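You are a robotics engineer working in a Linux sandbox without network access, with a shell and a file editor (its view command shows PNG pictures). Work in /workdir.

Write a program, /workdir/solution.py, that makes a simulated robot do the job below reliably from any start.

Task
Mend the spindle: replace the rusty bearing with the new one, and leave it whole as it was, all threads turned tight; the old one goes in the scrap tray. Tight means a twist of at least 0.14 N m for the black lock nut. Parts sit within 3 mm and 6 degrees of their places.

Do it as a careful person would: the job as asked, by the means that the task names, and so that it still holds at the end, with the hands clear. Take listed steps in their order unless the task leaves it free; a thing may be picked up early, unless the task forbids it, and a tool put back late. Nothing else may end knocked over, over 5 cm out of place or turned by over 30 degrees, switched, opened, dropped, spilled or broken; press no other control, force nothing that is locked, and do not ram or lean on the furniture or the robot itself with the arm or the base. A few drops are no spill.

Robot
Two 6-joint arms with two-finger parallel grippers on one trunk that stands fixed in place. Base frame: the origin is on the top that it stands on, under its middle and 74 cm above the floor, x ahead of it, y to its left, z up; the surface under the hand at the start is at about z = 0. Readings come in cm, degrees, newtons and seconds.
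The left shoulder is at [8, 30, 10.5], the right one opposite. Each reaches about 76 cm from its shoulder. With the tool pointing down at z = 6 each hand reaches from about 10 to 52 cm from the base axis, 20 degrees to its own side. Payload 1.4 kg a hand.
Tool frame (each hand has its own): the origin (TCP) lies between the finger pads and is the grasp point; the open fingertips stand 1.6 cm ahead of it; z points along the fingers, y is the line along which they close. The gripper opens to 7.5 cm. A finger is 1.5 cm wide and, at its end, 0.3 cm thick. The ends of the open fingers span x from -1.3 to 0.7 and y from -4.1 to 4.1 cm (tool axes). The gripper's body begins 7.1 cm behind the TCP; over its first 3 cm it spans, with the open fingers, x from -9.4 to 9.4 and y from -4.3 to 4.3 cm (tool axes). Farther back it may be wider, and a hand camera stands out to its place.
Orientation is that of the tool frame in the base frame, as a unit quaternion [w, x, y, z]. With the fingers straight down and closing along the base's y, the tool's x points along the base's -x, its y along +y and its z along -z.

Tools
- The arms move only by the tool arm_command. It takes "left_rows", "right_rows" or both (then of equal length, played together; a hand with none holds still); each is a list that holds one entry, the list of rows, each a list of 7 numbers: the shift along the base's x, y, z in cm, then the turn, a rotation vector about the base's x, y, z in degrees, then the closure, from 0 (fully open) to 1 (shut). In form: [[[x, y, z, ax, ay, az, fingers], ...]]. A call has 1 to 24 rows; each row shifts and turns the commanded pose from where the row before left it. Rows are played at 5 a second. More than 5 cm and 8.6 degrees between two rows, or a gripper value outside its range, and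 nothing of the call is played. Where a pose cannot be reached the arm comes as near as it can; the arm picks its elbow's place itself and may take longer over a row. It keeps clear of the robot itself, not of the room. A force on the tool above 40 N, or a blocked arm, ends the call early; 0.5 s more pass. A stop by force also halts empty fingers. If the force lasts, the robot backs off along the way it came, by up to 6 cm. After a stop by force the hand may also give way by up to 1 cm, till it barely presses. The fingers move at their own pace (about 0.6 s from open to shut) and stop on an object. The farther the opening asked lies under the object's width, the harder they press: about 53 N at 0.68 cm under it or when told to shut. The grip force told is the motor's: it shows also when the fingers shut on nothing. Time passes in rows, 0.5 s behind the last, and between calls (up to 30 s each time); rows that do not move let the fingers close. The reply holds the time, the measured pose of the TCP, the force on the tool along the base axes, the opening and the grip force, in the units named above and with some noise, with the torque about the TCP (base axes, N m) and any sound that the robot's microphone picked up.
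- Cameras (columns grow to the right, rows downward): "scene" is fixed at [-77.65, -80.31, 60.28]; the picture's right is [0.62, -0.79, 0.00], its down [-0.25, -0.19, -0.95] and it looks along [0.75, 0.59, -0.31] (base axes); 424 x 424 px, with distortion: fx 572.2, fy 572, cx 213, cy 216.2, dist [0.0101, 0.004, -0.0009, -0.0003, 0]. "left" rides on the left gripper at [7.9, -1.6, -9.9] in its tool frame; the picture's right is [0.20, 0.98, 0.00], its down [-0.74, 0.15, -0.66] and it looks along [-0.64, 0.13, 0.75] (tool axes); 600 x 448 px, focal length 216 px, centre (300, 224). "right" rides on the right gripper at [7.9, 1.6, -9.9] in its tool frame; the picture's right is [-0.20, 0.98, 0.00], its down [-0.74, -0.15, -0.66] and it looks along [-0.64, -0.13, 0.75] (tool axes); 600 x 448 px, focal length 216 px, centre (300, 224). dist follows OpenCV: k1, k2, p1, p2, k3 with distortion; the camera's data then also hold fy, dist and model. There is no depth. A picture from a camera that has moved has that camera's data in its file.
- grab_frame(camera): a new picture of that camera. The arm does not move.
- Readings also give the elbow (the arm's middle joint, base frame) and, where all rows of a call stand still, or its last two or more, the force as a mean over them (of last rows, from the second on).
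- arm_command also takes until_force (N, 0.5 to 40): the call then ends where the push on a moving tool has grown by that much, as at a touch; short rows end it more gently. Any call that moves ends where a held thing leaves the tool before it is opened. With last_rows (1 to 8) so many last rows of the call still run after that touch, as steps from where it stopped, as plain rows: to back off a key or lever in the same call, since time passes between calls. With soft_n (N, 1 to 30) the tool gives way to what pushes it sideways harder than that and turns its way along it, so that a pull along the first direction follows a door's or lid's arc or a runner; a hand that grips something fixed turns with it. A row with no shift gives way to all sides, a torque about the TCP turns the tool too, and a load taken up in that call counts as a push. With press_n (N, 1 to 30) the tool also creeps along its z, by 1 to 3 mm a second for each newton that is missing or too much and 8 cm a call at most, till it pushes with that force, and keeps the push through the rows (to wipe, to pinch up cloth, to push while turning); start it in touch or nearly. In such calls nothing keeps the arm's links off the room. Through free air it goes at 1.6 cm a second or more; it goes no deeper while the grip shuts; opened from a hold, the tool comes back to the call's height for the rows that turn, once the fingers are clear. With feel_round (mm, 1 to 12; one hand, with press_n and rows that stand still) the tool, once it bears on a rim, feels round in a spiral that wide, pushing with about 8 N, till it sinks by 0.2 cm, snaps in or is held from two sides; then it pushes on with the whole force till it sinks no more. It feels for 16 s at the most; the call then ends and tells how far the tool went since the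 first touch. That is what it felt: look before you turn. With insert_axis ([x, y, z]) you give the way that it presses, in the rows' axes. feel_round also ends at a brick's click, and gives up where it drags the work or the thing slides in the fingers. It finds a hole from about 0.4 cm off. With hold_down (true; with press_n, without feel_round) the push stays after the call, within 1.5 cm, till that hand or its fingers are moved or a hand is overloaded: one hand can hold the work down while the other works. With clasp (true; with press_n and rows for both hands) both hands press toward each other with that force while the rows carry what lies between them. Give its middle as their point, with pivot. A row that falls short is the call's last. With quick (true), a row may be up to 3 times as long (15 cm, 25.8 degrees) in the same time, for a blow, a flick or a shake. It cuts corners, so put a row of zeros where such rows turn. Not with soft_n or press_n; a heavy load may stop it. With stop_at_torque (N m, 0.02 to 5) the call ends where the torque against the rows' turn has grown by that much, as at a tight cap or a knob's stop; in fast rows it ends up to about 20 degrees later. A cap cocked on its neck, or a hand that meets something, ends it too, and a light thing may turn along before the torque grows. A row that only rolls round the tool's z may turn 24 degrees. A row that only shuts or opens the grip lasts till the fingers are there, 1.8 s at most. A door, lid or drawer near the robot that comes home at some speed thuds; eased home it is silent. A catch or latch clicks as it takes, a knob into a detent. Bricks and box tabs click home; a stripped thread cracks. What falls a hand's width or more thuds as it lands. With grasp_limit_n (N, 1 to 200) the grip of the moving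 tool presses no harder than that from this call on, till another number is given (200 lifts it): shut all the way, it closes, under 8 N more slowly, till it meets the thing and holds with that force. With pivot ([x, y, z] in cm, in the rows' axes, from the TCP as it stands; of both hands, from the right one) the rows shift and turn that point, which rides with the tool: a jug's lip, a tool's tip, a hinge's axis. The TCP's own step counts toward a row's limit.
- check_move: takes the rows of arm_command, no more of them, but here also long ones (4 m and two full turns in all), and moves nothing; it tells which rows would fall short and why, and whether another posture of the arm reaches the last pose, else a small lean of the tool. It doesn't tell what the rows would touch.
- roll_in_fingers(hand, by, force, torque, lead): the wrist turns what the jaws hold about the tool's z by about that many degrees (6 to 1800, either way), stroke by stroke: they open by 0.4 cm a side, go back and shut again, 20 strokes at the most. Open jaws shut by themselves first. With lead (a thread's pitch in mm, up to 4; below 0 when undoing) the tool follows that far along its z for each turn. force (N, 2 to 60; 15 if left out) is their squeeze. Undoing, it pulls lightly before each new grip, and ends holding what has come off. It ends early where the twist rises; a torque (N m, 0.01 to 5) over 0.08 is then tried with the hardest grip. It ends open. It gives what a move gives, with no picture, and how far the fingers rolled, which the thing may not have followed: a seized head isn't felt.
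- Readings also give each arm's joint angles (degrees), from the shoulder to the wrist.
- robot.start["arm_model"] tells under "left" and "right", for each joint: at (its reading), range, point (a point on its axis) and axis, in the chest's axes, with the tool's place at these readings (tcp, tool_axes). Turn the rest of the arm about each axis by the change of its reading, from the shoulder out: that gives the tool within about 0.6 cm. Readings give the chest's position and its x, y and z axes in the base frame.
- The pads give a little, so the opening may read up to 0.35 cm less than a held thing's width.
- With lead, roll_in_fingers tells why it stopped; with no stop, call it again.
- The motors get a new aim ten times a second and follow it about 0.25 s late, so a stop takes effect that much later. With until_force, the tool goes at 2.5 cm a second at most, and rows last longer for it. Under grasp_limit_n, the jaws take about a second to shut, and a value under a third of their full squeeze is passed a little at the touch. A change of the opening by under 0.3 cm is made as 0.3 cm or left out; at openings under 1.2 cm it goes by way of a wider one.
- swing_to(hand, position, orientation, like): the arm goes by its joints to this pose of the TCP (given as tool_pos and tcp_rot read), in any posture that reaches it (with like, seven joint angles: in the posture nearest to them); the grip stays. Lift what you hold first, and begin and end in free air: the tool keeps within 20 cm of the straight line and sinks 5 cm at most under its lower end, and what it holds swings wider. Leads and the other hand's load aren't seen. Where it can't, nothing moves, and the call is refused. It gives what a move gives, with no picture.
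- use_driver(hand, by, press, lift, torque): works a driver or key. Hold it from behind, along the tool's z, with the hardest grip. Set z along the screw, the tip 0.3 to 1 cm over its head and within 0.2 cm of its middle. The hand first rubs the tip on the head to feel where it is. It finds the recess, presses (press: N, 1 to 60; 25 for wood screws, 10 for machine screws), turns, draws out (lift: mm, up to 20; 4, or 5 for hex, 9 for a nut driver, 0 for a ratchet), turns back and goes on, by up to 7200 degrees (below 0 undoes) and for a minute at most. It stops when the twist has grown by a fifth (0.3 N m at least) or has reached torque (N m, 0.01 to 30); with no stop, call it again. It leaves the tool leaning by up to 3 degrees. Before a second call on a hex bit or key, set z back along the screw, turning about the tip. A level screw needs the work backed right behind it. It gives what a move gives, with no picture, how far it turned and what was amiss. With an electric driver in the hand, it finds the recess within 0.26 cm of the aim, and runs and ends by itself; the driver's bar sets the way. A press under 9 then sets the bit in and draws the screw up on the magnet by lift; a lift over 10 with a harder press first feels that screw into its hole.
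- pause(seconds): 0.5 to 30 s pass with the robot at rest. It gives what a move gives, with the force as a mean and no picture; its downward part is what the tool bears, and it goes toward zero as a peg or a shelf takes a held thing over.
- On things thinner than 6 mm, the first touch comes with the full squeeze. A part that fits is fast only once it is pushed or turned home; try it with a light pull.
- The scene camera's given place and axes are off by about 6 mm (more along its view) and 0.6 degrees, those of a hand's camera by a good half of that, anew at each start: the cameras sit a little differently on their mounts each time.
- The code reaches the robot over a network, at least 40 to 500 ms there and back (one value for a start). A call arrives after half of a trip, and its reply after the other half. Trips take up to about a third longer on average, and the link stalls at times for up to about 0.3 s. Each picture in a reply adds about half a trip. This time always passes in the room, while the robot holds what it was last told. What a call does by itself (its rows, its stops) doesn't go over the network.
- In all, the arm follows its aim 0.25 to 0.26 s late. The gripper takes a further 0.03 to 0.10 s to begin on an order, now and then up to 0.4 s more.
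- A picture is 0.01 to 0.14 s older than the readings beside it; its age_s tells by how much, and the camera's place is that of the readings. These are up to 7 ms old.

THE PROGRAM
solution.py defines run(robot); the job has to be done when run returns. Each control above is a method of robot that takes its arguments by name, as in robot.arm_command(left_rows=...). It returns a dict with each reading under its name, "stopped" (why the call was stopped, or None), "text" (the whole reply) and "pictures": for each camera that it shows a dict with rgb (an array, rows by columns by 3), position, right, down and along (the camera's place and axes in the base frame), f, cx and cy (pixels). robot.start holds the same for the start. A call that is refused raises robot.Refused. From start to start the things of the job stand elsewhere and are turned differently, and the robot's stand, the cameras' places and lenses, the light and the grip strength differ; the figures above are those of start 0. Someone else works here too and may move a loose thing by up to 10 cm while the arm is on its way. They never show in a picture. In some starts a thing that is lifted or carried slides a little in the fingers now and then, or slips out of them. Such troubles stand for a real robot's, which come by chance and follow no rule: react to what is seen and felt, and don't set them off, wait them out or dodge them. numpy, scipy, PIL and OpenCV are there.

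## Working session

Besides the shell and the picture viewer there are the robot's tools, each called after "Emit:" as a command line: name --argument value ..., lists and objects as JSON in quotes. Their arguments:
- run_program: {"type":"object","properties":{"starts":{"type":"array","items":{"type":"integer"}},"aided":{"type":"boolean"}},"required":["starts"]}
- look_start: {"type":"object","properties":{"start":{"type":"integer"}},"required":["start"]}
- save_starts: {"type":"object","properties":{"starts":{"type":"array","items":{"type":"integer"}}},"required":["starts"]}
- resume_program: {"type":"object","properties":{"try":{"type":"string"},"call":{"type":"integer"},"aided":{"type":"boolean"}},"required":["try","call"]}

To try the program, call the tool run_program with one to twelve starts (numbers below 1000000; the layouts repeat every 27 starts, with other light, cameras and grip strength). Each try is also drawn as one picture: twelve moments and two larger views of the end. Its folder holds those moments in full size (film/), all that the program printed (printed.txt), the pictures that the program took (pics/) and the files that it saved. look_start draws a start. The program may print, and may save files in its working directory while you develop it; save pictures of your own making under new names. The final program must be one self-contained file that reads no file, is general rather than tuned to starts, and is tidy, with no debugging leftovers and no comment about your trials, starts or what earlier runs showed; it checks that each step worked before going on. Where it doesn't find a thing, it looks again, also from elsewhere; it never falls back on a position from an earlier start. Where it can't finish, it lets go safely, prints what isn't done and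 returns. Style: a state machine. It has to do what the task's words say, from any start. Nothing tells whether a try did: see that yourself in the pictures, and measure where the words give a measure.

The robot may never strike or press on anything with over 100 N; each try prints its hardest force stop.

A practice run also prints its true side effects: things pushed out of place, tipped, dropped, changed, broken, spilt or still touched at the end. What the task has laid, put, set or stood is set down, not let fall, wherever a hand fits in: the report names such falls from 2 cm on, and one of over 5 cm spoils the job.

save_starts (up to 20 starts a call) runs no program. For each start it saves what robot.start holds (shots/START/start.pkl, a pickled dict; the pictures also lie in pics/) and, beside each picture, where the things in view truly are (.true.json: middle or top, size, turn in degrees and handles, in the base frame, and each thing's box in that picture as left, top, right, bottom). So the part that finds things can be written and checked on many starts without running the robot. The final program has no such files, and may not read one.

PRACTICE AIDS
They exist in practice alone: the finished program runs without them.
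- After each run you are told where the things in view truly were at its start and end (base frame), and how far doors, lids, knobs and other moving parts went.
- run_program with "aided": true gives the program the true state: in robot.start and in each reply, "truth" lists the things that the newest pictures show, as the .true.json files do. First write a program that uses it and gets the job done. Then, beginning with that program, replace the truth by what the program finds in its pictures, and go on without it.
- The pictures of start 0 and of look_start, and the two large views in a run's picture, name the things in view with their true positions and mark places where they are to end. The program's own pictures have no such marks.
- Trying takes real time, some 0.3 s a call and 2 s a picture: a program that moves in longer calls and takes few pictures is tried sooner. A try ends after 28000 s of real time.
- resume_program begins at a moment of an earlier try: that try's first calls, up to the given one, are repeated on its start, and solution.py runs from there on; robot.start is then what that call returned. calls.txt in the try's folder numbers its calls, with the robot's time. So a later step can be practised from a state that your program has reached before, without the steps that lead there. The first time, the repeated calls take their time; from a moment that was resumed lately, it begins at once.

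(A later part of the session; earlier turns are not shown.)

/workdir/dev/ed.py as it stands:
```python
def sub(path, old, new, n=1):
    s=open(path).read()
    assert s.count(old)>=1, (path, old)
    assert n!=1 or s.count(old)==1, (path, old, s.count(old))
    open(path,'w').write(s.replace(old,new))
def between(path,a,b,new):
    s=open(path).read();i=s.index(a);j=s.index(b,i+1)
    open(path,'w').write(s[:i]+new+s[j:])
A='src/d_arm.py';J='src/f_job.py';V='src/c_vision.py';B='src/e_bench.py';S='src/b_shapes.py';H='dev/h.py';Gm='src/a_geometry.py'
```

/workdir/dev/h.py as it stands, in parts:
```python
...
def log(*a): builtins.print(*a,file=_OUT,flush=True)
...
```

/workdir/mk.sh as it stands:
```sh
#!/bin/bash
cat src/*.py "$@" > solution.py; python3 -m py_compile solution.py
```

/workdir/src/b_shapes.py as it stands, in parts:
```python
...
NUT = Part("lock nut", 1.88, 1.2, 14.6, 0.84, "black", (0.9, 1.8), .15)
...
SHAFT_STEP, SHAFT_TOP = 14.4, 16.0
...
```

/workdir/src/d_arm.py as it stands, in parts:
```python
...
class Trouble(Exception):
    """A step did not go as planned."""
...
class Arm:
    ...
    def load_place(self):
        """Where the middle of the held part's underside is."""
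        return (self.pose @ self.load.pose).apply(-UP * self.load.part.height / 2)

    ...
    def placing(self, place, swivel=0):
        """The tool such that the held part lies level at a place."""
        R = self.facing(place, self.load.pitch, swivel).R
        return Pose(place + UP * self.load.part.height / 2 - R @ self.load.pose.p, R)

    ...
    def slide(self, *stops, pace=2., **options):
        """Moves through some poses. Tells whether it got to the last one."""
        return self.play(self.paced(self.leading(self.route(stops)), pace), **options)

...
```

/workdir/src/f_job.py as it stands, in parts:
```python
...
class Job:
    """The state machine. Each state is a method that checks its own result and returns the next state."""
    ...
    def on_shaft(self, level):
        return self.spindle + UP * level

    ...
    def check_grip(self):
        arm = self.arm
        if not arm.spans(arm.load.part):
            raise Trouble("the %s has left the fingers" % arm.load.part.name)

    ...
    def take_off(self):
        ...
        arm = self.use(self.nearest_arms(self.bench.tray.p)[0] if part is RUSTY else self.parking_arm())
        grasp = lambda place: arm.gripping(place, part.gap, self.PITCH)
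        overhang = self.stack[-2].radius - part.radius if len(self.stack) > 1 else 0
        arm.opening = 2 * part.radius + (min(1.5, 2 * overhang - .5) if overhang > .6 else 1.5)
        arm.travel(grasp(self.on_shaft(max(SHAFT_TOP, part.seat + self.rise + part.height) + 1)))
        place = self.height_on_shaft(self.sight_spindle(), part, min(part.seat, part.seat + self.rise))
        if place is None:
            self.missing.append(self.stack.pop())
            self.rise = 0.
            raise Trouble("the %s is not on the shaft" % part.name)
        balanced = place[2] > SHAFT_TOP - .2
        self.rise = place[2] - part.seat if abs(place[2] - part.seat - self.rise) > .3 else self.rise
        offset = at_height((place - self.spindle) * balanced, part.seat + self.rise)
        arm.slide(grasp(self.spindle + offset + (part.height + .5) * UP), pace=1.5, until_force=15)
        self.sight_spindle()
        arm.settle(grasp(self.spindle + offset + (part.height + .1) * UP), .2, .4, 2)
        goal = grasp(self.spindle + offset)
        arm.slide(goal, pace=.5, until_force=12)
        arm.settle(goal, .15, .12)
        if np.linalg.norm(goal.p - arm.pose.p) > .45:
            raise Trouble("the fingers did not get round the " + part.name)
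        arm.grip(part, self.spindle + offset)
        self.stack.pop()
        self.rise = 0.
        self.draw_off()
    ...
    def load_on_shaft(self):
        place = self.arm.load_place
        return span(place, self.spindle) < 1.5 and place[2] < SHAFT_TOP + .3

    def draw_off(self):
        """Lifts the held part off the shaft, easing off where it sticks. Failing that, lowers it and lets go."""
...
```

```bash
cd /workdir && python3 - <<'E'
exec(open('dev/ed.py').read())
sub(J,'''        self.rise = 0.
        self.draw_off()
        return self.decide

    def tip_over''','''        self.rise = 0.
        for level in np.arange(place[2] + .7, SHAFT_TOP + 1.9, .7):
            arm.slide(arm.placing(self.on_shaft(level)), pace=.5)
            self.check_grip()
            if arm.load_place[2] < level - 1.1:
                raise Trouble("the %s sticks on the shaft" % NUT.name)
        return self.decide

    def tip_over''')
E
cat > dev/x1.py <<'E'

RESUME='/workdir/runs/026_start65/ck_439.pkl'
E
./mk.sh dev/h.py dev/x1.py; cat src/c_vision.py; cat dev/v.sh
```

```text
# ------------------------------------------------------------------------------------ vision

class Picture:
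    """A camera's picture with what the fits need of it. Points are given in the camera's frame."""

    def __init__(self, data):
        self.f, self.centre = data["f"], np.array([data["cx"], data["cy"]], float)
        rgb = np.ascontiguousarray(data["rgb"])
        if data.get("dist") is not None:
            lens = np.array([[self.f, 0, data["cx"]], [0, data.get("fy", self.f), data["cy"]], [0, 0, 1.]])
            ideal = np.array([[self.f, 0, data["cx"]], [0, self.f, data["cy"]], [0, 0, 1.]])
            rgb = cv2.undistort(rgb, lens, np.array(data["dist"], float), None, ideal)
        self.rgb = rgb.astype(np.float32)
        self.size = np.array(rgb.shape[1::-1])
        axes = np.array([data["right"], data["down"], data["along"]], float).T
        self.told_pose = Pose(data["position"], Rotation.from_matrix(axes).as_matrix())
        smooth = cv2.GaussianBlur(self.rgb, (0, 0), 0.6)
        green = smooth[..., 1] - (smooth[..., 0] + smooth[..., 2]) / 2
        self.channels = np.dstack([0.58 * smooth, 1.5 * green]).astype(np.float32)
        self.bench = self.bench_likeness()

    def bench_likeness(self):
        """From 1 where the bench's green shows, lit or shaded, to 0 elsewhere."""
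        smooth = cv2.GaussianBlur(self.rgb, (0, 0), 1.0) + 8
        chroma = np.log(smooth[..., 1:2] / smooth[..., [0, 2]])
        sample = chroma[::4, ::4].reshape(-1, 2)
        sample = sample[(sample[:, 0] > .18) & (sample[:, 1] > 0) & (sample[:, 1] < sample[:, 0] + .05)]
        if len(sample) < 100:
            return np.zeros(chroma.shape[:2], np.float32)
        green = np.median(sample, 0)
        distance = np.linalg.norm(chroma - green, axis=2) / np.linalg.norm(green)
        return np.clip((.75 - distance) / .5, 0, 1).astype(np.float32)

    def project(self, points):
        return self.f * points[..., :2] / np.maximum(points[..., 2:], 1e-3) + self.centre

    def rays(self, pixels):
        flat = (np.asarray(pixels, float) - self.centre) / self.f
        return np.concatenate([flat, np.ones_like(flat[..., :1])], -1)

    def inside(self, pixels, border=3):
        return ((pixels > border) & (pixels < self.size - 1 - border)).all(-1)

    @staticmethod
    def sample(image, pixels):
        pixels = pixels.astype(np.float32)
        return cv2.remap(image, pixels[..., 0], pixels[..., 1], cv2.INTER_CUBIC, borderMode=cv2.BORDER_REPLICATE)

    def nearest_edges(self, pixels, normals, reach):
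        """How far along each normal the likeliest colour edge lies, and how clear it is."""
        steps = np.arange(-max(2, 2.5 * reach) - .5, max(2, 2.5 * reach) + .51, .25)
        lines = pixels[:, None] + steps[None, :, None] * normals[:, None]
        along = (normals[:, ::-1] * [1, -1])[:, None]
        profile = sum(self.sample(self.channels, lines + k * along) for k in (-.8, 0, .8)) / 3
        slope, steps = np.linalg.norm(profile[:, 4:] - profile[:, :-4], axis=2), steps[2:-2]
        left, middle, right = slope[:, :-2], slope[:, 1:-1], slope[:, 2:]
        peaks = np.where((middle >= left) & (middle > right), middle, 0)
        best = np.arange(len(pixels)), (np.sqrt(peaks) * np.exp(-.5 * (steps[1:-1] / reach) ** 2)).argmax(1)
        bend = np.minimum(left[best] - 2 * middle[best] + right[best], -1e-6)
        offset = steps[1:-1][best[1]] + .25 * np.clip(.5 * (left[best] - right[best]) / bend, -1, 1)
        return offset, np.where(peaks[best] > 3, np.minimum(peaks[best], 20) / 20, 0)

    def nearest_outline(self, pixels, normals, reach):
        """The same for the place where the bench begins, going outward along each normal."""
        steps = np.arange(-2 * reach - 3, 2 * reach + 3.1, .5)
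        total = np.cumsum(self.sample(self.bench, pixels[:, None] + steps[None, :, None] * normals[:, None]), 1)
        rise, steps = (total[:, 12:] - 2 * total[:, 6:-6] + total[:, :-12]) / 6, steps[6:-6] + .25
        best = (rise * np.exp(-.25 * (steps / reach) ** 2)).argmax(1)
        return steps[best], np.clip(rise[np.arange(len(best)), best], 0, 1) ** 2


Fit = namedtuple("Fit", "x covariance support count")


def fit_edges(picture, solid, place, x, covariance, outline=(), edges=(), hidden=None, begin=None):
    """Adjusts x, of which the given value and covariance are the prior, till the solid matches the picture.

    place(x) is the solid's pose in the camera's frame; hidden(points) tells which points of that frame
    are covered. The outline against the bench is matched first, then all edges, each within the
    listed reaches in pixels. The fit's support is the share of edge points that were found.
    """
    prior, firmness = np.array(x, float), np.linalg.inv(covariance)
    x = prior if begin is None else np.array(begin, float)
    support, count = 0., 0
    for is_outline, reach in [(True, r) for r in outline] + [(False, r) for r in edges]:
        pose = place(x)
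        eye = pose.inverse().p
        points, directions = solid.edges(eye)
        across = unit(np.cross(directions, points - eye))
        usable = picture.inside(picture.project(pose.apply(points)))
        if hidden:
            usable &= ~hidden(pose.apply(points))
        if is_outline:
            plus, minus = (solid.blocks(eye + 4 * (points + side * across - eye), eye, 0) for side in (.15, -.15))
            across[plus] *= -1
            usable &= plus != minus
        points, directions, across = points[usable], directions[usable], across[usable]
        count = len(points)
        if count < 12:
            return Fit(prior, covariance, 0., count)
        pixels = picture.project(pose.apply(points))
        normals = unit(picture.project(pose.apply(points + .01 * directions)) - pixels)[:, ::-1] * [-1, 1]
        outward = ((picture.project(pose.apply(points + .01 * across)) - pixels) * normals).sum(1)
        normals *= np.where(outward < 0, -1, 1)[:, None]
        offset, clarity = (picture.nearest_outline if is_outline else picture.nearest_edges)(pixels, normals, reach)
        targets = pixels + offset[:, None] * normals
        misses = lambda v: ((picture.project(place(v).apply(points)) - targets) * normals).sum(1)
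        J, start, scale = jacobian(misses, x), misses(x), 0.4 * reach
        step = np.zeros(len(x))
        for _ in range(6):
            weight = clarity / (1 + ((start + J @ step) / scale) ** 2) / (2.5 * scale) ** 2
            total = J.T @ (J * weight[:, None]) + firmness
            step = -np.linalg.solve(total, J.T @ (weight * start) + firmness @ (x - prior))
        x = x + step
        support = np.mean((np.abs(start + J @ step) < (1.5 if is_outline else .6)) & (clarity > .1))
    return Fit(x, np.linalg.inv(total), support, count)


class View(Picture):
    """A hand camera's picture, with where the camera stood and what the hand hid of it."""

    def __init__(self, data, camera, mount, width, load=None):
        super().__init__(data)
        self.camera, self.mount, self.fingers, self.load = camera, mount, Fingers(width), load

    def behind_fingers(self, points):
        return self.fingers.blocks(self.mount.apply(points), self.mount.p)

    def behind_hand(self, points):
        hidden = self.behind_fingers(points)
        if self.load:
            part, to_part = self.load.part, self.load.pose.inverse() @ self.mount
            wrapping = Solid([(0, 0, part.radius + .25, -part.height / 2 - .25, part.height / 2 + .25)])
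            hidden |= wrapping.blocks(to_part.apply(points), to_part.p)
        return hidden

    @cached_property
    def uncovered(self):
        """1 at the pixels that the hand leaves free, else 0."""
        columns, rows = (np.arange(2, size, 4) for size in self.size)
        free = ~self.behind_hand(40 * self.rays(lattice(columns, rows))).reshape(len(columns), len(rows)).T
        free = cv2.erode(free.astype(np.uint8), np.ones((3, 3)))
        return cv2.resize(free, tuple(map(int, self.size)), interpolation=cv2.INTER_NEAREST)

    @cached_property
    def balanced(self):
        """The picture's colours as they would be in the usual light."""
        bench = self.rgb[self.bench > .9]
        return self.rgb * (COLOURS["bench"] / np.median(bench, 0) if len(bench) > 500 else 1)

    @cached_property
    def red(self):
        """1 at the pixels that have the tray's colour, else 0."""
        return (self.balanced[..., 0] > 1.3 * self.balanced[..., 1:].max(2) + 10).astype(np.float32)

    @cached_property
    def grain(self):
        """The direction of the edge at each pixel, as a doubled angle's cosine and sine."""
        x, y = (cv2.Sobel(self.channels, cv2.CV_32F, *order, ksize=3) / 8 for order in ((1, 0), (0, 1)))
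        xx, yy, xy = (cv2.GaussianBlur(v.sum(2), (0, 0), .7) for v in (x * x, y * y, x * y))
        return np.dstack([xx - yy, 2 * xy]) / (xx + yy + 9)[..., None]

    def evidence(self, points, likeness):
        """From 1 to -1: whether these points of the base frame look like something. 0 where they are unseen."""
        seen = np.pad((2 * likeness - 1) * self.uncovered, 1)
        pixels = np.clip(np.rint(self.project(self.camera.inverse().apply(points))) + 1, 0, self.size + 1).astype(int)
        return seen[pixels[..., 1], pixels[..., 0]]

    def likely_places(self, inside, likeness, outside, ground, cell, yaws=(0,), count=3):
        """Places (x, y, yaw) of a thing whose likeness shows at the points inside, with ground at those outside."""
        steps = within(1.8 * self.camera.p[2], cell)
        places = lattice(steps, steps, [0]) + at_height(self.camera.p, 0)
        places = places[self.evidence(places + inside.mean(0), np.ones_like(likeness)) > 0]
        scores = np.array([sum(weight * self.evidence(places[:, None] + points @ turn(UP * yaw).T, image).mean(1)
                               for points, image, weight in ((inside, likeness, 1), (outside, ground, 1.5)))
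                           for yaw in yaws])
        best_yaws, scores, found = np.array(yaws)[scores.argmax(0)], scores.max(0), []
        while len(found) < count and len(places) and scores.max() > .6:
            best = scores.argmax()
            found.append(np.r_[places[best, :2], best_yaws[best]])
            scores[span(places, places[best]) < 4 * cell] = 0
        return found

    def rate(self, solid, frame, centres, hidden):
        """How well the picture's edges run along a solid's, for each of some nearby places of it.

        frame is the pose, in the camera's frame, of the axes that the solid and its centres are given in.
        """
        centres = frame.apply(centres)
        middle = centres.mean(0)
        points, directions = (v @ frame.R.T for v in solid.edges(-frame.R.T @ middle))
        shown = ~hidden(points + middle) & self.inside(self.project(points + middle))
        if shown.mean() < .3:
            return np.zeros(len(centres))
        points, directions = points[shown], directions[shown]
        x, y = unit(self.project(middle + points + .01 * directions) - self.project(middle + points)).T
        pixels = self.project(centres[:, None] + points).astype(np.float32)
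        grain = cv2.remap(self.grain, pixels[..., 0], pixels[..., 1], cv2.INTER_LINEAR)
        return (grain * np.c_[y * y - x * x, -2 * x * y]).sum(2).mean(1)

    def has_colour(self, part, place):
        """Whether the top face of a part lying there would have the part's colour."""
        points = circle_edge(*place[:2], place[2] + part.height, np.mean(part.band), 36)[0]
        points = self.camera.inverse().apply(points)
        pixels = self.project(points[~self.behind_hand(points)])
        if self.inside(pixels).sum() < 6:
            return False
        seen = np.median(self.sample(self.balanced.astype(np.float32), pixels[self.inside(pixels)][None])[0], 0)
        ratios = {name: np.log((seen.clip(0) + 15) / np.add(colour, 15)) for name, colour in COLOURS.items()}
        misses = {name: np.hypot(np.linalg.norm(r - r.mean()), .3 * r.mean()) for name, r in ratios.items()}
        return misses[part.colour] < min(misses.values()) + .12

    def match_part(self, part, place, reach, heights=within(.6, .3)):
        """Where a part lies flat near a place (the middle of its underside), or None."""
        solid, frame, middle = part_solid(part), self.camera.inverse(), UP * part.height / 2
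        places = place + lattice(within(reach, .12), within(reach, .12), heights)
        scores = self.rate(solid, frame, places + middle, self.behind_hand)
        best = places[scores.argmax()]
        if scores.max() < .48:
            return None
        fit = fit_edges(self, solid, lambda x: frame @ Pose(x + middle), at_height(best, place[2]),
                        np.diag([1, 1, .3]) ** 2, (), (1.5, 1.2, 1, 1), self.behind_hand, best)
        return fit.x if fit.support > .36 and self.has_colour(part, fit.x) else None

    def search_part(self, part, taken):
        """Where a part lies anywhere in the picture, leaving out the places taken by others, or None."""
        face = circle_edge(0, 0, part.height, np.mean(part.band), 12)[0]
        around = circle_edge(0, 0, part.height / 2, part.radius + 1.3, 16)[0]
        ground = np.maximum(self.bench, self.red) if part is RUSTY else self.bench
        for place in self.likely_places(face, 1 - ground, around, ground, .5, count=16):
            if all(span(place, other) > 2.5 for other in taken):
                found = self.match_part(part, at_height(place, 0), 1.2, np.arange(-.6, 1.3, .3))
                if found is not None:
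                    return found
        return None

    def spindle_places(self):
        """Places (x, y, yaw) where the spindle may stand."""
        inside, outside = spindle_probes()
        return self.likely_places(inside, 1 - self.bench, outside, self.bench, 1., range(-90, 90, 15))

    def fit_spindle(self, solid, place, prior, rough):
        """Fits the spindle, whose pose in the camera's frame is place(x). A rough prior is tried at many points."""
        def best_fit(begins, outline, edges):
            fits = (fit_edges(self, solid, place, np.zeros(6), prior, outline, edges, self.behind_hand, begin)
                    for begin in begins)
            return max(fits, key=lambda fit: fit.support)

        if not rough:
            return best_fit([np.zeros(6)], (5, 3, 2), (1.5, 1.2, 1, 1))
        draw = np.random.default_rng(0).multivariate_normal
        guesses = draw(np.zeros(6), prior, 4000)
        poses = [self.camera @ place(guess) for guess in guesses]
        inside, outside = (self.evidence([pose.apply(points) for pose in poses], self.bench).mean(1)
                           for points in spindle_probes())
        likeliest = guesses[np.argsort(inside - outside)[:5]]
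        fit = best_fit([np.zeros(6), *likeliest], (16, 12, 12, 8, 6, 4, 3, 2), (1.5, 1.2))
        return best_fit([fit.x, *draw(fit.x, 200 * fit.covariance, 12)], (), (2, 1.5, 1.5, 1.2, 1, 1))

    def is_in_tray(self, place):
        """Whether the tray shows all round the rusty bearing, were it to lie at a place."""
        ring = circle_edge(*place[:2], TRAY_FLOOR + RUSTY.height / 2, RUSTY.radius + 1.1, 40)[0]
        evidence = self.evidence(ring, self.red)
        return evidence.sum() > max(5, .45 * np.abs(evidence).sum())

    def find_tray(self):
        """The pose of the red tray, if it stands near, or None."""
        inside = lattice(*np.outer(TRAY[:2] - 1, np.linspace(-1, 1, 5)), [2])
        outside = lattice(*np.outer(TRAY[:2] + 2.5, np.linspace(-1, 1, 5)), [1.5])
        outside = outside[(np.abs(outside[:, :2]) > TRAY[:2]).any(1)]
        pose_of = lambda x: Pose([x[0], x[1], x[3]], turn(UP * x[2]))
        best, found = .72, None
        for place in self.likely_places(inside, self.red, outside, self.bench, 1., range(-90, 90, 15)):
            fit = fit_edges(self, Solid([], TRAY), lambda x: self.camera.inverse() @ pose_of(x), np.r_[place, 0],
                            np.diag([2, 2, 12, .6]) ** 2, (16, 12, 8, 6, 4, 4), (), self.behind_hand)
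            red = self.evidence(pose_of(fit.x).apply(inside), self.red).mean() > .62
            if fit.support > best and red and abs(fit.x[3]) < 1.8 and span(fit.x, self.camera.p) < 30:
                best, found = fit.support, pose_of(fit.x)
        return found
#!/bin/bash
# compact log view
sed -e 's/\[.rusty.*\] rise/rise/; s/\[.new.*\] rise/rise/; s/stopped in row \([0-9]*\) ([a-z]* hand): the force on the tool changed by as much as was asked.*/F/; s/; the commanded pose[a-z ,]*//; s/  */ /g; s/np.float64//g; s/\[ /[/g; s/ \]/]/g' "$1" | grep -v "STOP [0-9]* F$"
```

Emit:
resume_program --try "026_start65" --call 439

```text
start 65: the program ran to its end; ended at 1121 s after 146 calls; force stops 0; side effects: none; picture: runs/033_start65/film.png
truly, at the start (base frame, cm): new bearing middle [21.2, 34.8, 0.7], turned -89.0 degrees; steel spacer sleeve middle [14.0, 5.0, 9.3], turned -90.0 degrees; red bearing middle [14.0, 5.0, 10.6], turned -90.0 degrees; black flinger ring middle [14.0, 5.0, 11.7], turned -90.0 degrees; toothed pulley middle [14.0, 5.0, 12.9], turned -90.0 degrees; brass thrust collar middle [14.0, 5.0, 14.1], turned -90.0 degrees; black lock nut middle [14.0, 5.0, 15.2], turned -90.0 degrees; rusty bearing middle [14.0, 5.0, 7.9], turned -90.0 degrees; scrap top [21.0, -25.0, 0.4], turned -90.0 degrees; scrap tray middle [21.0, -25.0, 1.5], turned -90.0 degrees; yellow-marked valve body middle [34.5, -43.0, 2.5], turned -90.0 degrees; oil can middle [47.0, 50.0, 9.3], turned -90.0 degrees; leaflet middle [46.7, -3.8, 13.3], turned -97.0 degrees
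truly, at the end (base frame, cm): new bearing middle [14.0, 5.0, 7.9], turned 148.0 degrees; steel spacer sleeve middle [14.0, 5.0, 9.3], turned -89.0 degrees; red bearing middle [14.0, 5.0, 10.6], turned -89.0 degrees; black flinger ring middle [14.0, 5.0, 11.7], turned -89.0 degrees; toothed pulley middle [14.0, 5.0, 12.9], turned -89.0 degrees; brass thrust collar middle [14.0, 5.0, 14.1], turned -86.0 degrees; black lock nut middle [14.0, 5.0, 15.2], turned -179.0 degrees; rusty bearing middle [20.9, -25.4, 1.1], turned -171.0 degrees; scrap top [21.0, -25.0, 0.4], turned -90.0 degrees; scrap tray middle [21.0, -25.0, 1.5], turned -90.0 degrees; yellow-marked valve body middle [34.5, -43.0, 2.5], turned -90.0 degrees; oil can middle [47.0, 50.0, 9.3], turned -90.0 degrees; leaflet middle [46.7, -3.8, 13.3], turned -97.0 degrees
put_on: the lock nut is not on its seat
take_sideways: the lock nut sticks on the shaft
The spindle is mended and the rusty bearing is in the scrap tray.
```

```bash
cd /workdir && dev/v.sh runs/033_start65/log.txt | cut -c1-210 | head -130
```

```text
== put_on call 439 t 809.0 left rise 0.00 load lock nut cpu 0
frame keys ['stopped', 'text', 'taken', 'pictures']
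 spindle 441 True sup 0.78/628 [0.01 0.04 -0.06 0.02 -0.1 -0.13] S [14.67 5.09 -0.82]
 held 441 True rate 0.69 sup 0.76/80 [-0.06 0.01 -0.15 -1.03] p [-0.02 0.05 1.68] pitch 25.2 load-S [-0.48 0.63 16.88] lag [0.19 -0.64 0.1] F [-1.1 1.6 -1.8] w 3.56/46 
 settle 445 4 miss [-0.01 0.01 0.05]
 spindle 446 True sup 0.78/617 [0.03 0.01 -0.04 -0.01 -0.22 0.02] S [14.67 5.08 -0.83]
 held 446 True rate 0.69 sup 0.79/80 [0.07 0. -0.05 -0.66] p [-0.07 0.05 1.75] pitch 24.5 load-S [0.08 -0.06 16.64] lag [-0.24 -0.15 -0.06] F [2.2 -2.2 1.3] w 3.56/46 
 settle 447 1 miss [-0.02 0.04 -0.09]
 slide 448 True None miss [0.16 -0.17 -0.01] load-S [0.17 -0.18 15.04] lag [-0.17 0.05 0.06] F [0.8 -2.8 2.4] w 3.56/46
 release load-S [0.17 -0.18 15.04] lag [-0.17 0.05 0.06] F [0.8 -2.8 2.4] w 3.56/46 lag6 -0.0 Tz 0.07
 spindle 452 True sup 0.68/668 [-0.05 -0. -0.05 -0.03 0.04 -0.26] S [14.67 5.08 -0.82]
 shaft 452 lock nut [0. 0. 14.5] rate 0.80 
!!! put_on: the lock nut is not on its seat
== recover call 452 t 827.6 left rise -0.10 load None cpu 1
 slide 454 True 25 miss [0. 0. 0.] tcp-S [-0.28 0.37 19.61] lag [-0.08 0.08 -0.04] F [-0.7 0.8 0.7] w 5.96/0
== take_sideways call 454 t 831.6 left rise -0.10 load None cpu 1
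 spindle 457 True sup 0.57/658 [-0.01 -0.03 -0.03 -0.16 -0.03 -0.04] S [14.68 5.09 -0.82]
 settle 459 1 miss [-0.13 0.01 -0.1]
 slide 460 True 12 miss [0.14 0.06 0.1] tcp-S [-0.02 -0.58 15.29] lag [0.13 -0.2 -0.36] F [-0.3 1.2 -0.9] w 5.80/0
 settle 460 0 miss [0.14 0.06 0.1]
 grip lock nut dw -0.17 [0.2 0. 0.59] pitch 90.5
 slide 462 True None miss [-0.13 -0.03 -0.57] load-S [-0.14 -0.04 14.62] lag [-0.14 0.17 0.99] F [2. 2.3 -4.2] w 3.59/48
 slide 463 True None miss [0.09 -0.06 -1.16] load-S [0.08 -0.09 14.72] lag [-0.09 0.15 2.16] F [1.4 7.3 -6.4] w 3.59/48
!!! take_sideways: the lock nut sticks on the shaft
== recover call 463 t 853.0 right rise 0.00 load lock nut cpu 2
 slide 464 True 16 miss [-0.02 -0.03 -2.22] load-S [-0.04 -0.09 14.83] lag [-0.03 0.04 3.17] F [4.6 14.4 -9.4] w 3.59/48
 slide 466 True 16 miss [0.09 0.04 -0.32] load-S [0.08 0.03 16.77] lag [-0.08 0.07 1.24] F [0.1 2.8 -0.4] w 3.59/48
 slide 467 True 25 miss [-0.09 -0.17 -0.73] load-S [-0.01 -0.15 17.76] lag [-0.01 0.11 1.51] F [0.8 1.2 -4.7] w 3.59/48
== tip_over call 467 t 860.3 right rise 0.00 load lock nut cpu 2
 plan () call 469
 slide 472 False 8 miss [-0.18 0.01 1.59] load [17.01 -48.05 2.79] lag [0.05 0.05 -0.] F [1.1 0.4 -0.2] w 3.59/48
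 release load [17.01 -48.05 2.79] lag [0.05 0.05 -0.] F [1.1 0.4 -0.2] w 3.59/48 lag6 0.3 Tz 0.05
== find_part call 475 t 879.3 right rise 0.00 load None cpu 2
 match 477 lock nut [18.26 -47.11 0.3] from [18.4 -46.99 0.] rate 0.87 sup 0.87/86 
== pick call 477 t 880.9 right rise 0.00 load None cpu 2
 plan (25, (-0.0)) call 479
 match 481 lock nut [18.22 -47.06 -0.11] from [18.26 -47.11 0.3] rate 0.84 sup 0.62/95 
 match 483 lock nut [18.37 -47.23 -0.28] from [18.22 -47.06 -0.11] rate 0.81 sup 0.57/96 
 settle 484 1 miss [0.08 0.16 -0.17]
 slide 485 True 12 miss [-0.12 0.06 0.34] tcp [17.95 -46.74 1.9] lag [-0.14 -0.11 -0.65] F [-0.3 1.7 8.9] w 5.59/0
 settle 489 4 miss [-0.01 0.12 0.28]
 grip lock nut dw -0.17 [0.08 0. 1.54] pitch 25.0
 held 492 True rate 0.71 sup 0.53/80 [0.2 -0.03 0.05 2.86] p [-0.12 -0.03 1.58] pitch 27.9 load [17.94 -47.28 2.32] lag [0.37 -0.24 0.8] F [0.6 0. -3.8] w 3.59/49 
== put_on call 492 t 904.1 right rise 0.00 load lock nut cpu 3
 spindle 495 True sup 0.59/617 [0.01 -0.01 -0.1 -0.21 -0.03 0.09] S [14.68 5.09 -0.82]
 held 495 True rate 0.68 sup 0.55/82 [-0.08 -0.01 -0.3 0.89] p [0.1 -0.04 1.81] pitch 28.8 load-S [-0.73 -0.79 16.19] lag [0.15 0.54 0.23] F [-0.4 -3.6 -3.1] w 3.56/48 
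 settle 500 5 miss [0.06 0.01 0.14]
 spindle 501 True sup 0.57/570 [-0.07 0.01 -0.02 -0.05 -0.02 0.27] S [14.68 5.09 -0.81]
 held 501 True rate 0.66 sup 0.60/82 [0.07 -0.01 -0.04 -0.05] p [0.06 -0.04 1.87] pitch 28.7 load-S [-0.05 0.11 16.73] lag [0.17 -0.24 0.57] F [1.1 2.7 -0.5] w 3.56/48 
 settle 503 2 miss [0.03 -0.01 -0.07]
 slide 504 True None miss [0.06 0.09 0.49] load-S [0.04 0.12 15.55] lag [-0.05 -0.14 -0.53] F [0.4 3.7 7.3] w 3.56/48
 release load-S [0.04 0.12 15.55] lag [-0.05 -0.14 -0.53] F [0.4 3.7 7.3] w 3.56/48 lag6 0.3 Tz -0.02
 spindle 508 True sup 0.54/619 [0.02 -0.02 0.06 0.07 0.05 -0.12] S [14.68 5.08 -0.81]
 shaft 508 lock nut [0. 0. 15.55] rate 0.68 
== screw call 508 t 928.4 right rise 0.90 load None cpu 4
 spindle 511 True sup 0.77/719 [-0.03 -0.04 0.01 -0.11 -0.11 -0.01] S [14.67 5.08 -0.8]
 settle 513 2 miss [0.11 0.06 -0.23]
 slide 514 True 15 miss [-0.14 0.21 0.15] tcp-S [-0.14 0.21 16.71] lag [-0.33 -0.07 -0.08] F [-0.9 2.1 -2.] w 5.66/0
 spindle 515 True sup 0.76/691 [0.09 -0.08 -0.13 -0.22 -0.19 0.25] S [14.69 5.04 -0.82]
 shaft 515 lock nut [-0.08 0.08 15.65] rate 0.69 
 settle 516 0 miss [-0.06 -0.18 0.01]
 stroke 220 True rise 0.81 tcp-S [0.19 0.06 16.56] lag [0.03 -0.02 -0.37] F [-1.6 -2.1 4.5] w 3.66/30 Tz 0.04
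 settle 519 1 miss [0.04 0.11 -0.12]
 stroke 219 True rise 0.72 tcp-S [-0.15 0.09 16.41] lag [-0.01 -0.13 -0.39] F [-0.7 -2.6 5.4] w 3.61/29 Tz 0.09
 settle 523 2 miss [0.04 0.11 -0.04]
 stroke 220 True rise 0.63 tcp-S [-0.16 0.13 16.35] lag [-0. -0.17 -0.41] F [-0.9 -2.5 4.9] w 3.68/32 Tz 0.11
 release tcp-S [-0.16 0.13 16.35] lag [-0. -0.17 -0.41] F [-0.9 -2.5 4.9] w 3.68/32 lag6 0.6 Tz 0.11
 spindle 527 True sup 0.74/718 [0.11 -0.07 -0.11 0.1 0.08 0.19] S [14.7 5.06 -0.85]
 shaft 527 lock nut [0. 0.08 15.25] rate 0.66 
 settle 530 2 miss [-0.04 0.13 -0.08]
 stroke 220 True rise 0.56 tcp-S [-0.13 0.06 16.25] lag [0.01 -0.1 -0.06] F [-0.1 -2.6 3.4] w 3.68/31 Tz 0.07
 settle 534 2 miss [-0.05 0.06 -0.09]
 stroke 220 True rise 0.47 tcp-S [-0.16 0.08 16.2] lag [-0.01 -0.13 -0.09] F [-0.2 -3.6 3.8] w 3.59/26 Tz 0.11
 settle 537 1 miss [0.06 0.15 -0.09]
 stroke 220 True rise 0.38 tcp-S [-0.19 0.12 16.14] lag [0.11 -0.15 -0.1] F [-2.7 -3.6 4.5] w 3.66/32 Tz 0.07
 release tcp-S [-0.19 0.12 16.14] lag [0.11 -0.15 -0.1] F [-2.7 -3.6 4.5] w 3.66/32 lag6 0.8 Tz 0.07
 spindle 541 True sup 0.70/718 [0.11 -0.07 -0.13 0.03 0.09 0.18] S [14.71 5.07 -0.87]
 shaft 541 lock nut [0. 0.08 14.95] rate 0.70 
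 settle 544 2 miss [-0.04 0.15 0.]
 stroke 220 True rise 0.26 tcp-S [-0.1 0.06 16.05] lag [-0.05 -0.1 -0.11] F [0. -3.7 4.6] w 3.68/32 Tz 0.07
 settle 547 1 miss [0.13 0.14 -0.02]
 stroke 219 True rise 0.17 tcp-S [-0.21 0.07 16.01] lag [0.11 -0.11 -0.14] F [-1.1 -1.6 3.2] w 3.59/27 Tz 0.05
 settle 551 2 miss [0.01 0.16 0.]
 stroke 220 True rise 0.08 tcp-S [-0.2 0.1 15.93] lag [0.05 -0.15 -0.16] F [-0.4 -3.3 4.2] w 3.66/32 Tz 0.08
 release tcp-S [-0.2 0.1 15.93] lag [0.05 -0.15 -0.16] F [-0.4 -3.3 4.2] w 3.66/32 lag6 0.5 Tz 0.08
 spindle 555 True sup 0.74/702 [0.11 -0.02 -0.05 0.04 0.01 0.24] S [14.72 5.08 -0.88]
 shaft 555 lock nut [-0.08 0. 14.55] rate 0.61 
 settle 558 2 miss [0.04 0.16 -0.15]
 STOP 559 stopped in row 24 (left hand): the torque grew by the amount asked[]
 stroke 178 False rise 0.00 tcp-S [-0.26 -0.08 15.76] lag [0. 0. 0.] F [0.1 1.4 0.] w 3.68/32 Tz -0.14
 release tcp-S [-0.26 -0.08 15.76] lag [0. 0. 0.] F [0.1 1.4 0.] w 3.68/32 lag6 0.0 Tz -0.14
 spindle 562 True sup 0.72/709 [0.09 0.03 -0.02 0.15 -0.1 0.22] S [14.72 5.09 -0.88]
 shaft 562 lock nut [0. 0. 14.65] rate 0.74 
== tighten call 562 t 1086.4 left rise 0.05 load None cpu 5
 settle 568 4 miss [0.04 -0.03 -0.02]
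 release tcp-S [0.09 0.08 15.84] lag [-0.09 -0.08 0.01] F [-1.3 3. -0.7] w 3.56/47 lag6 -3.6 Tz 0.47
 spindle 582 True sup 0.72/702 [0.06 -0.16 -0. -0.09 -0.37 0.27] S [14.69 5.11 -0.84]
 shaft 582 lock nut [0. 0. 14.45] rate 0.76 
== finish call 584 t 1117.1 left rise 0.00 load None cpu 5
!!! The spindle is mended and the rusty bearing is in the scrap tray.
END call 585 t 1120.9 pics 18 cpu 5
```

```bash
cd /workdir && python3 - <<'E'
exec(open('dev/ed.py').read())
sub(J,'''            self.check_grip()
            if arm.load_place[2] < level - 1.1:
                raise Trouble("the %s sticks on the shaft" % NUT.name)
        return self.decide
''','''            self.check_grip()
        if self.load_on_shaft():
            raise Trouble("the %s did not come clear of the shaft" % NUT.name)
        return self.decide
''')
E
cat > dev/x1.py <<'E'

RESUME='/workdir/runs/026_start65/ck_439.pkl'
Job.screw=lambda j:log('SCREW')
E
./mk.sh dev/h.py dev/x1.py
```

```text
(no output)
```

Emit:
resume_program --try "026_start65" --call 439

```text
start 65: the program ran to its end; ended at 932 s after 72 calls; force stops 0; side effects: none; picture: runs/034_start65/film.png
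truly, at the start (base frame, cm): new bearing middle [21.2, 34.8, 0.7], turned -89.0 degrees; steel spacer sleeve middle [14.0, 5.0, 9.3], turned -90.0 degrees; red bearing middle [14.0, 5.0, 10.6], turned -90.0 degrees; black flinger ring middle [14.0, 5.0, 11.7], turned -90.0 degrees; toothed pulley middle [14.0, 5.0, 12.9], turned -90.0 degrees; brass thrust collar middle [14.0, 5.0, 14.1], turned -90.0 degrees; black lock nut middle [14.0, 5.0, 15.2], turned -90.0 degrees; rusty bearing middle [14.0, 5.0, 7.9], turned -90.0 degrees; scrap top [21.0, -25.0, 0.4], turned -90.0 degrees; scrap tray middle [21.0, -25.0, 1.5], turned -90.0 degrees; yellow-marked valve body middle [34.5, -43.0, 2.5], turned -90.0 degrees; oil can middle [47.0, 50.0, 9.3], turned -90.0 degrees; leaflet middle [46.7, -3.8, 13.3], turned -97.0 degrees
truly, at the end (base frame, cm): new bearing middle [14.0, 5.0, 7.9], turned 148.0 degrees; steel spacer sleeve middle [14.0, 5.0, 9.3], turned -89.0 degrees; red bearing middle [14.0, 5.0, 10.6], turned -89.0 degrees; black flinger ring middle [14.0, 5.0, 11.7], turned -89.0 degrees; toothed pulley middle [14.0, 5.0, 12.9], turned -89.0 degrees; brass thrust collar middle [14.0, 5.0, 14.1], turned -86.0 degrees; black lock nut middle [14.0, 5.0, 16.1], turned -179.0 degrees; rusty bearing middle [20.9, -25.4, 1.1], turned -171.0 degrees; scrap top [21.0, -25.0, 0.4], turned -90.0 degrees; leaflet middle [46.7, -3.8, 13.3], turned -97.0 degrees; scrap tray middle [21.0, -25.0, 1.5], turned -90.0 degrees
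put_on: the lock nut is not on its seat
```

```bash
cd /workdir && dev/v.sh runs/034_start65/log.txt | cut -c1-210 | sed -n 12,40p; ./mk.sh dev/h.py; ls runs | tail -30
```

```text
 shaft 454 lock nut [0. -0.08 14.45] rate 0.77 
!!! put_on: the lock nut is not on its seat
== recover call 454 t 829.8 left rise -0.15 load None cpu 1
 slide 456 True 25 miss [0. 0. 0.] tcp-S [-0.15 0.46 19.63] lag [0.22 0.11 -0.02] F [-0.2 -0.2 0.] w 6.00/0
== take_sideways call 456 t 834.4 left rise -0.15 load None cpu 1
 spindle 459 True sup 0.61/635 [0.01 -0.02 -0.08 -0.16 -0.01 0.05] S [14.68 5.09 -0.81]
 settle 462 2 miss [0.04 0.05 -0.02]
 slide 463 True 12 miss [-0.07 -0.04 -0.21] tcp-S [-0.22 -0.68 14.93] lag [0.05 -0.14 -0.39] F [-0.9 -2.2 3.9] w 5.80/0
 settle 465 2 miss [-0.01 0.02 0.06]
 grip lock nut dw -0.15 [0.18 -0. 0.63] pitch 90.2
 slide 467 True None miss [-0.06 -0.02 -0.67] load-S [-0.06 -0.03 14.47] lag [0.03 0.13 1.27] F [1.6 2.7 -2.6] w 3.59/48
 slide 468 True None miss [-0.02 -0.04 -1.19] load-S [-0.02 -0.07 14.64] lag [0.04 0.15 2.3] F [2.8 6.5 -3.6] w 3.59/48
 slide 469 True None miss [0.11 -0.08 -1.76] load-S [0.1 -0.14 14.74] lag [-0.04 0.18 2.99] F [1.1 10.9 -7.2] w 3.59/48
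 slide 470 True None miss [-0.06 -0.08 0.13] load-S [-0.06 -0.07 17.38] lag [0.01 0.24 1.74] F [0. 1.4 -2.7] w 3.59/48
== tip_over call 470 t 862.9 right rise 0.00 load lock nut cpu 2
 plan () call 472
 slide 475 False 8 miss [-0.18 -0.19 1.74] load [17.01 -48.26 2.9] lag [0.12 0.27 0.] F [-0.2 0.1 0.1] w 3.59/48
 release load [17.01 -48.26 2.9] lag [0.12 0.27 0.] F [-0.2 0.1 0.1] w 3.59/48 lag6 0.7 Tz 0.01
== find_part call 478 t 882.0 right rise 0.00 load None cpu 2
 match 480 lock nut [18.77 -47.65 0.34] from [18.68 -47.81 0.] rate 0.85 sup 0.86/88 
== pick call 480 t 883.6 right rise 0.00 load None cpu 2
 plan (25, (-0.0)) call 482
 match 484 lock nut [18.72 -47.6 -0.1] from [18.77 -47.65 0.34] rate 0.84 sup 0.62/96 
 match 486 lock nut [18.93 -47.73 -0.29] from [18.72 -47.6 -0.1] rate 0.79 sup 0.56/96 
 settle 487 1 miss [-0.15 0.01 -0.15]
 slide 488 True 12 miss [-0.19 0.01 0.3] tcp [18.43 -47.3 1.85] lag [0.15 0.18 -0.81] F [-2. 3. 8.3] w 5.59/0
 settle 492 4 miss [-0.13 0.06 0.26]
 grip lock nut dw -0.17 [0.03 0. 1.52] pitch 24.5
 held 495 True rate 0.70 sup 0.52/82 [0.19 -0. 0.07 2.33] p [-0.17 -0. 1.53] pitch 26.9 load [18.27 -47.92 2.47] lag [0.33 -0.27 0.68] F [1.2 -0.6 -4.5] w 3.59/50 
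021_start46
021_start49
021_start51
021_start52
021_start55
021_start56
022_start1036
023_start1036
024_start1036
025_start1036
026_start61
026_start63
026_start65
026_start67
026_start68
026_start70
026_start75
026_start77
026_start79
026_start80
026_start81
026_start83
027_start65
028_start30
029_start63
030_start65
031_start65
032_start65
033_start65
034_start65
```

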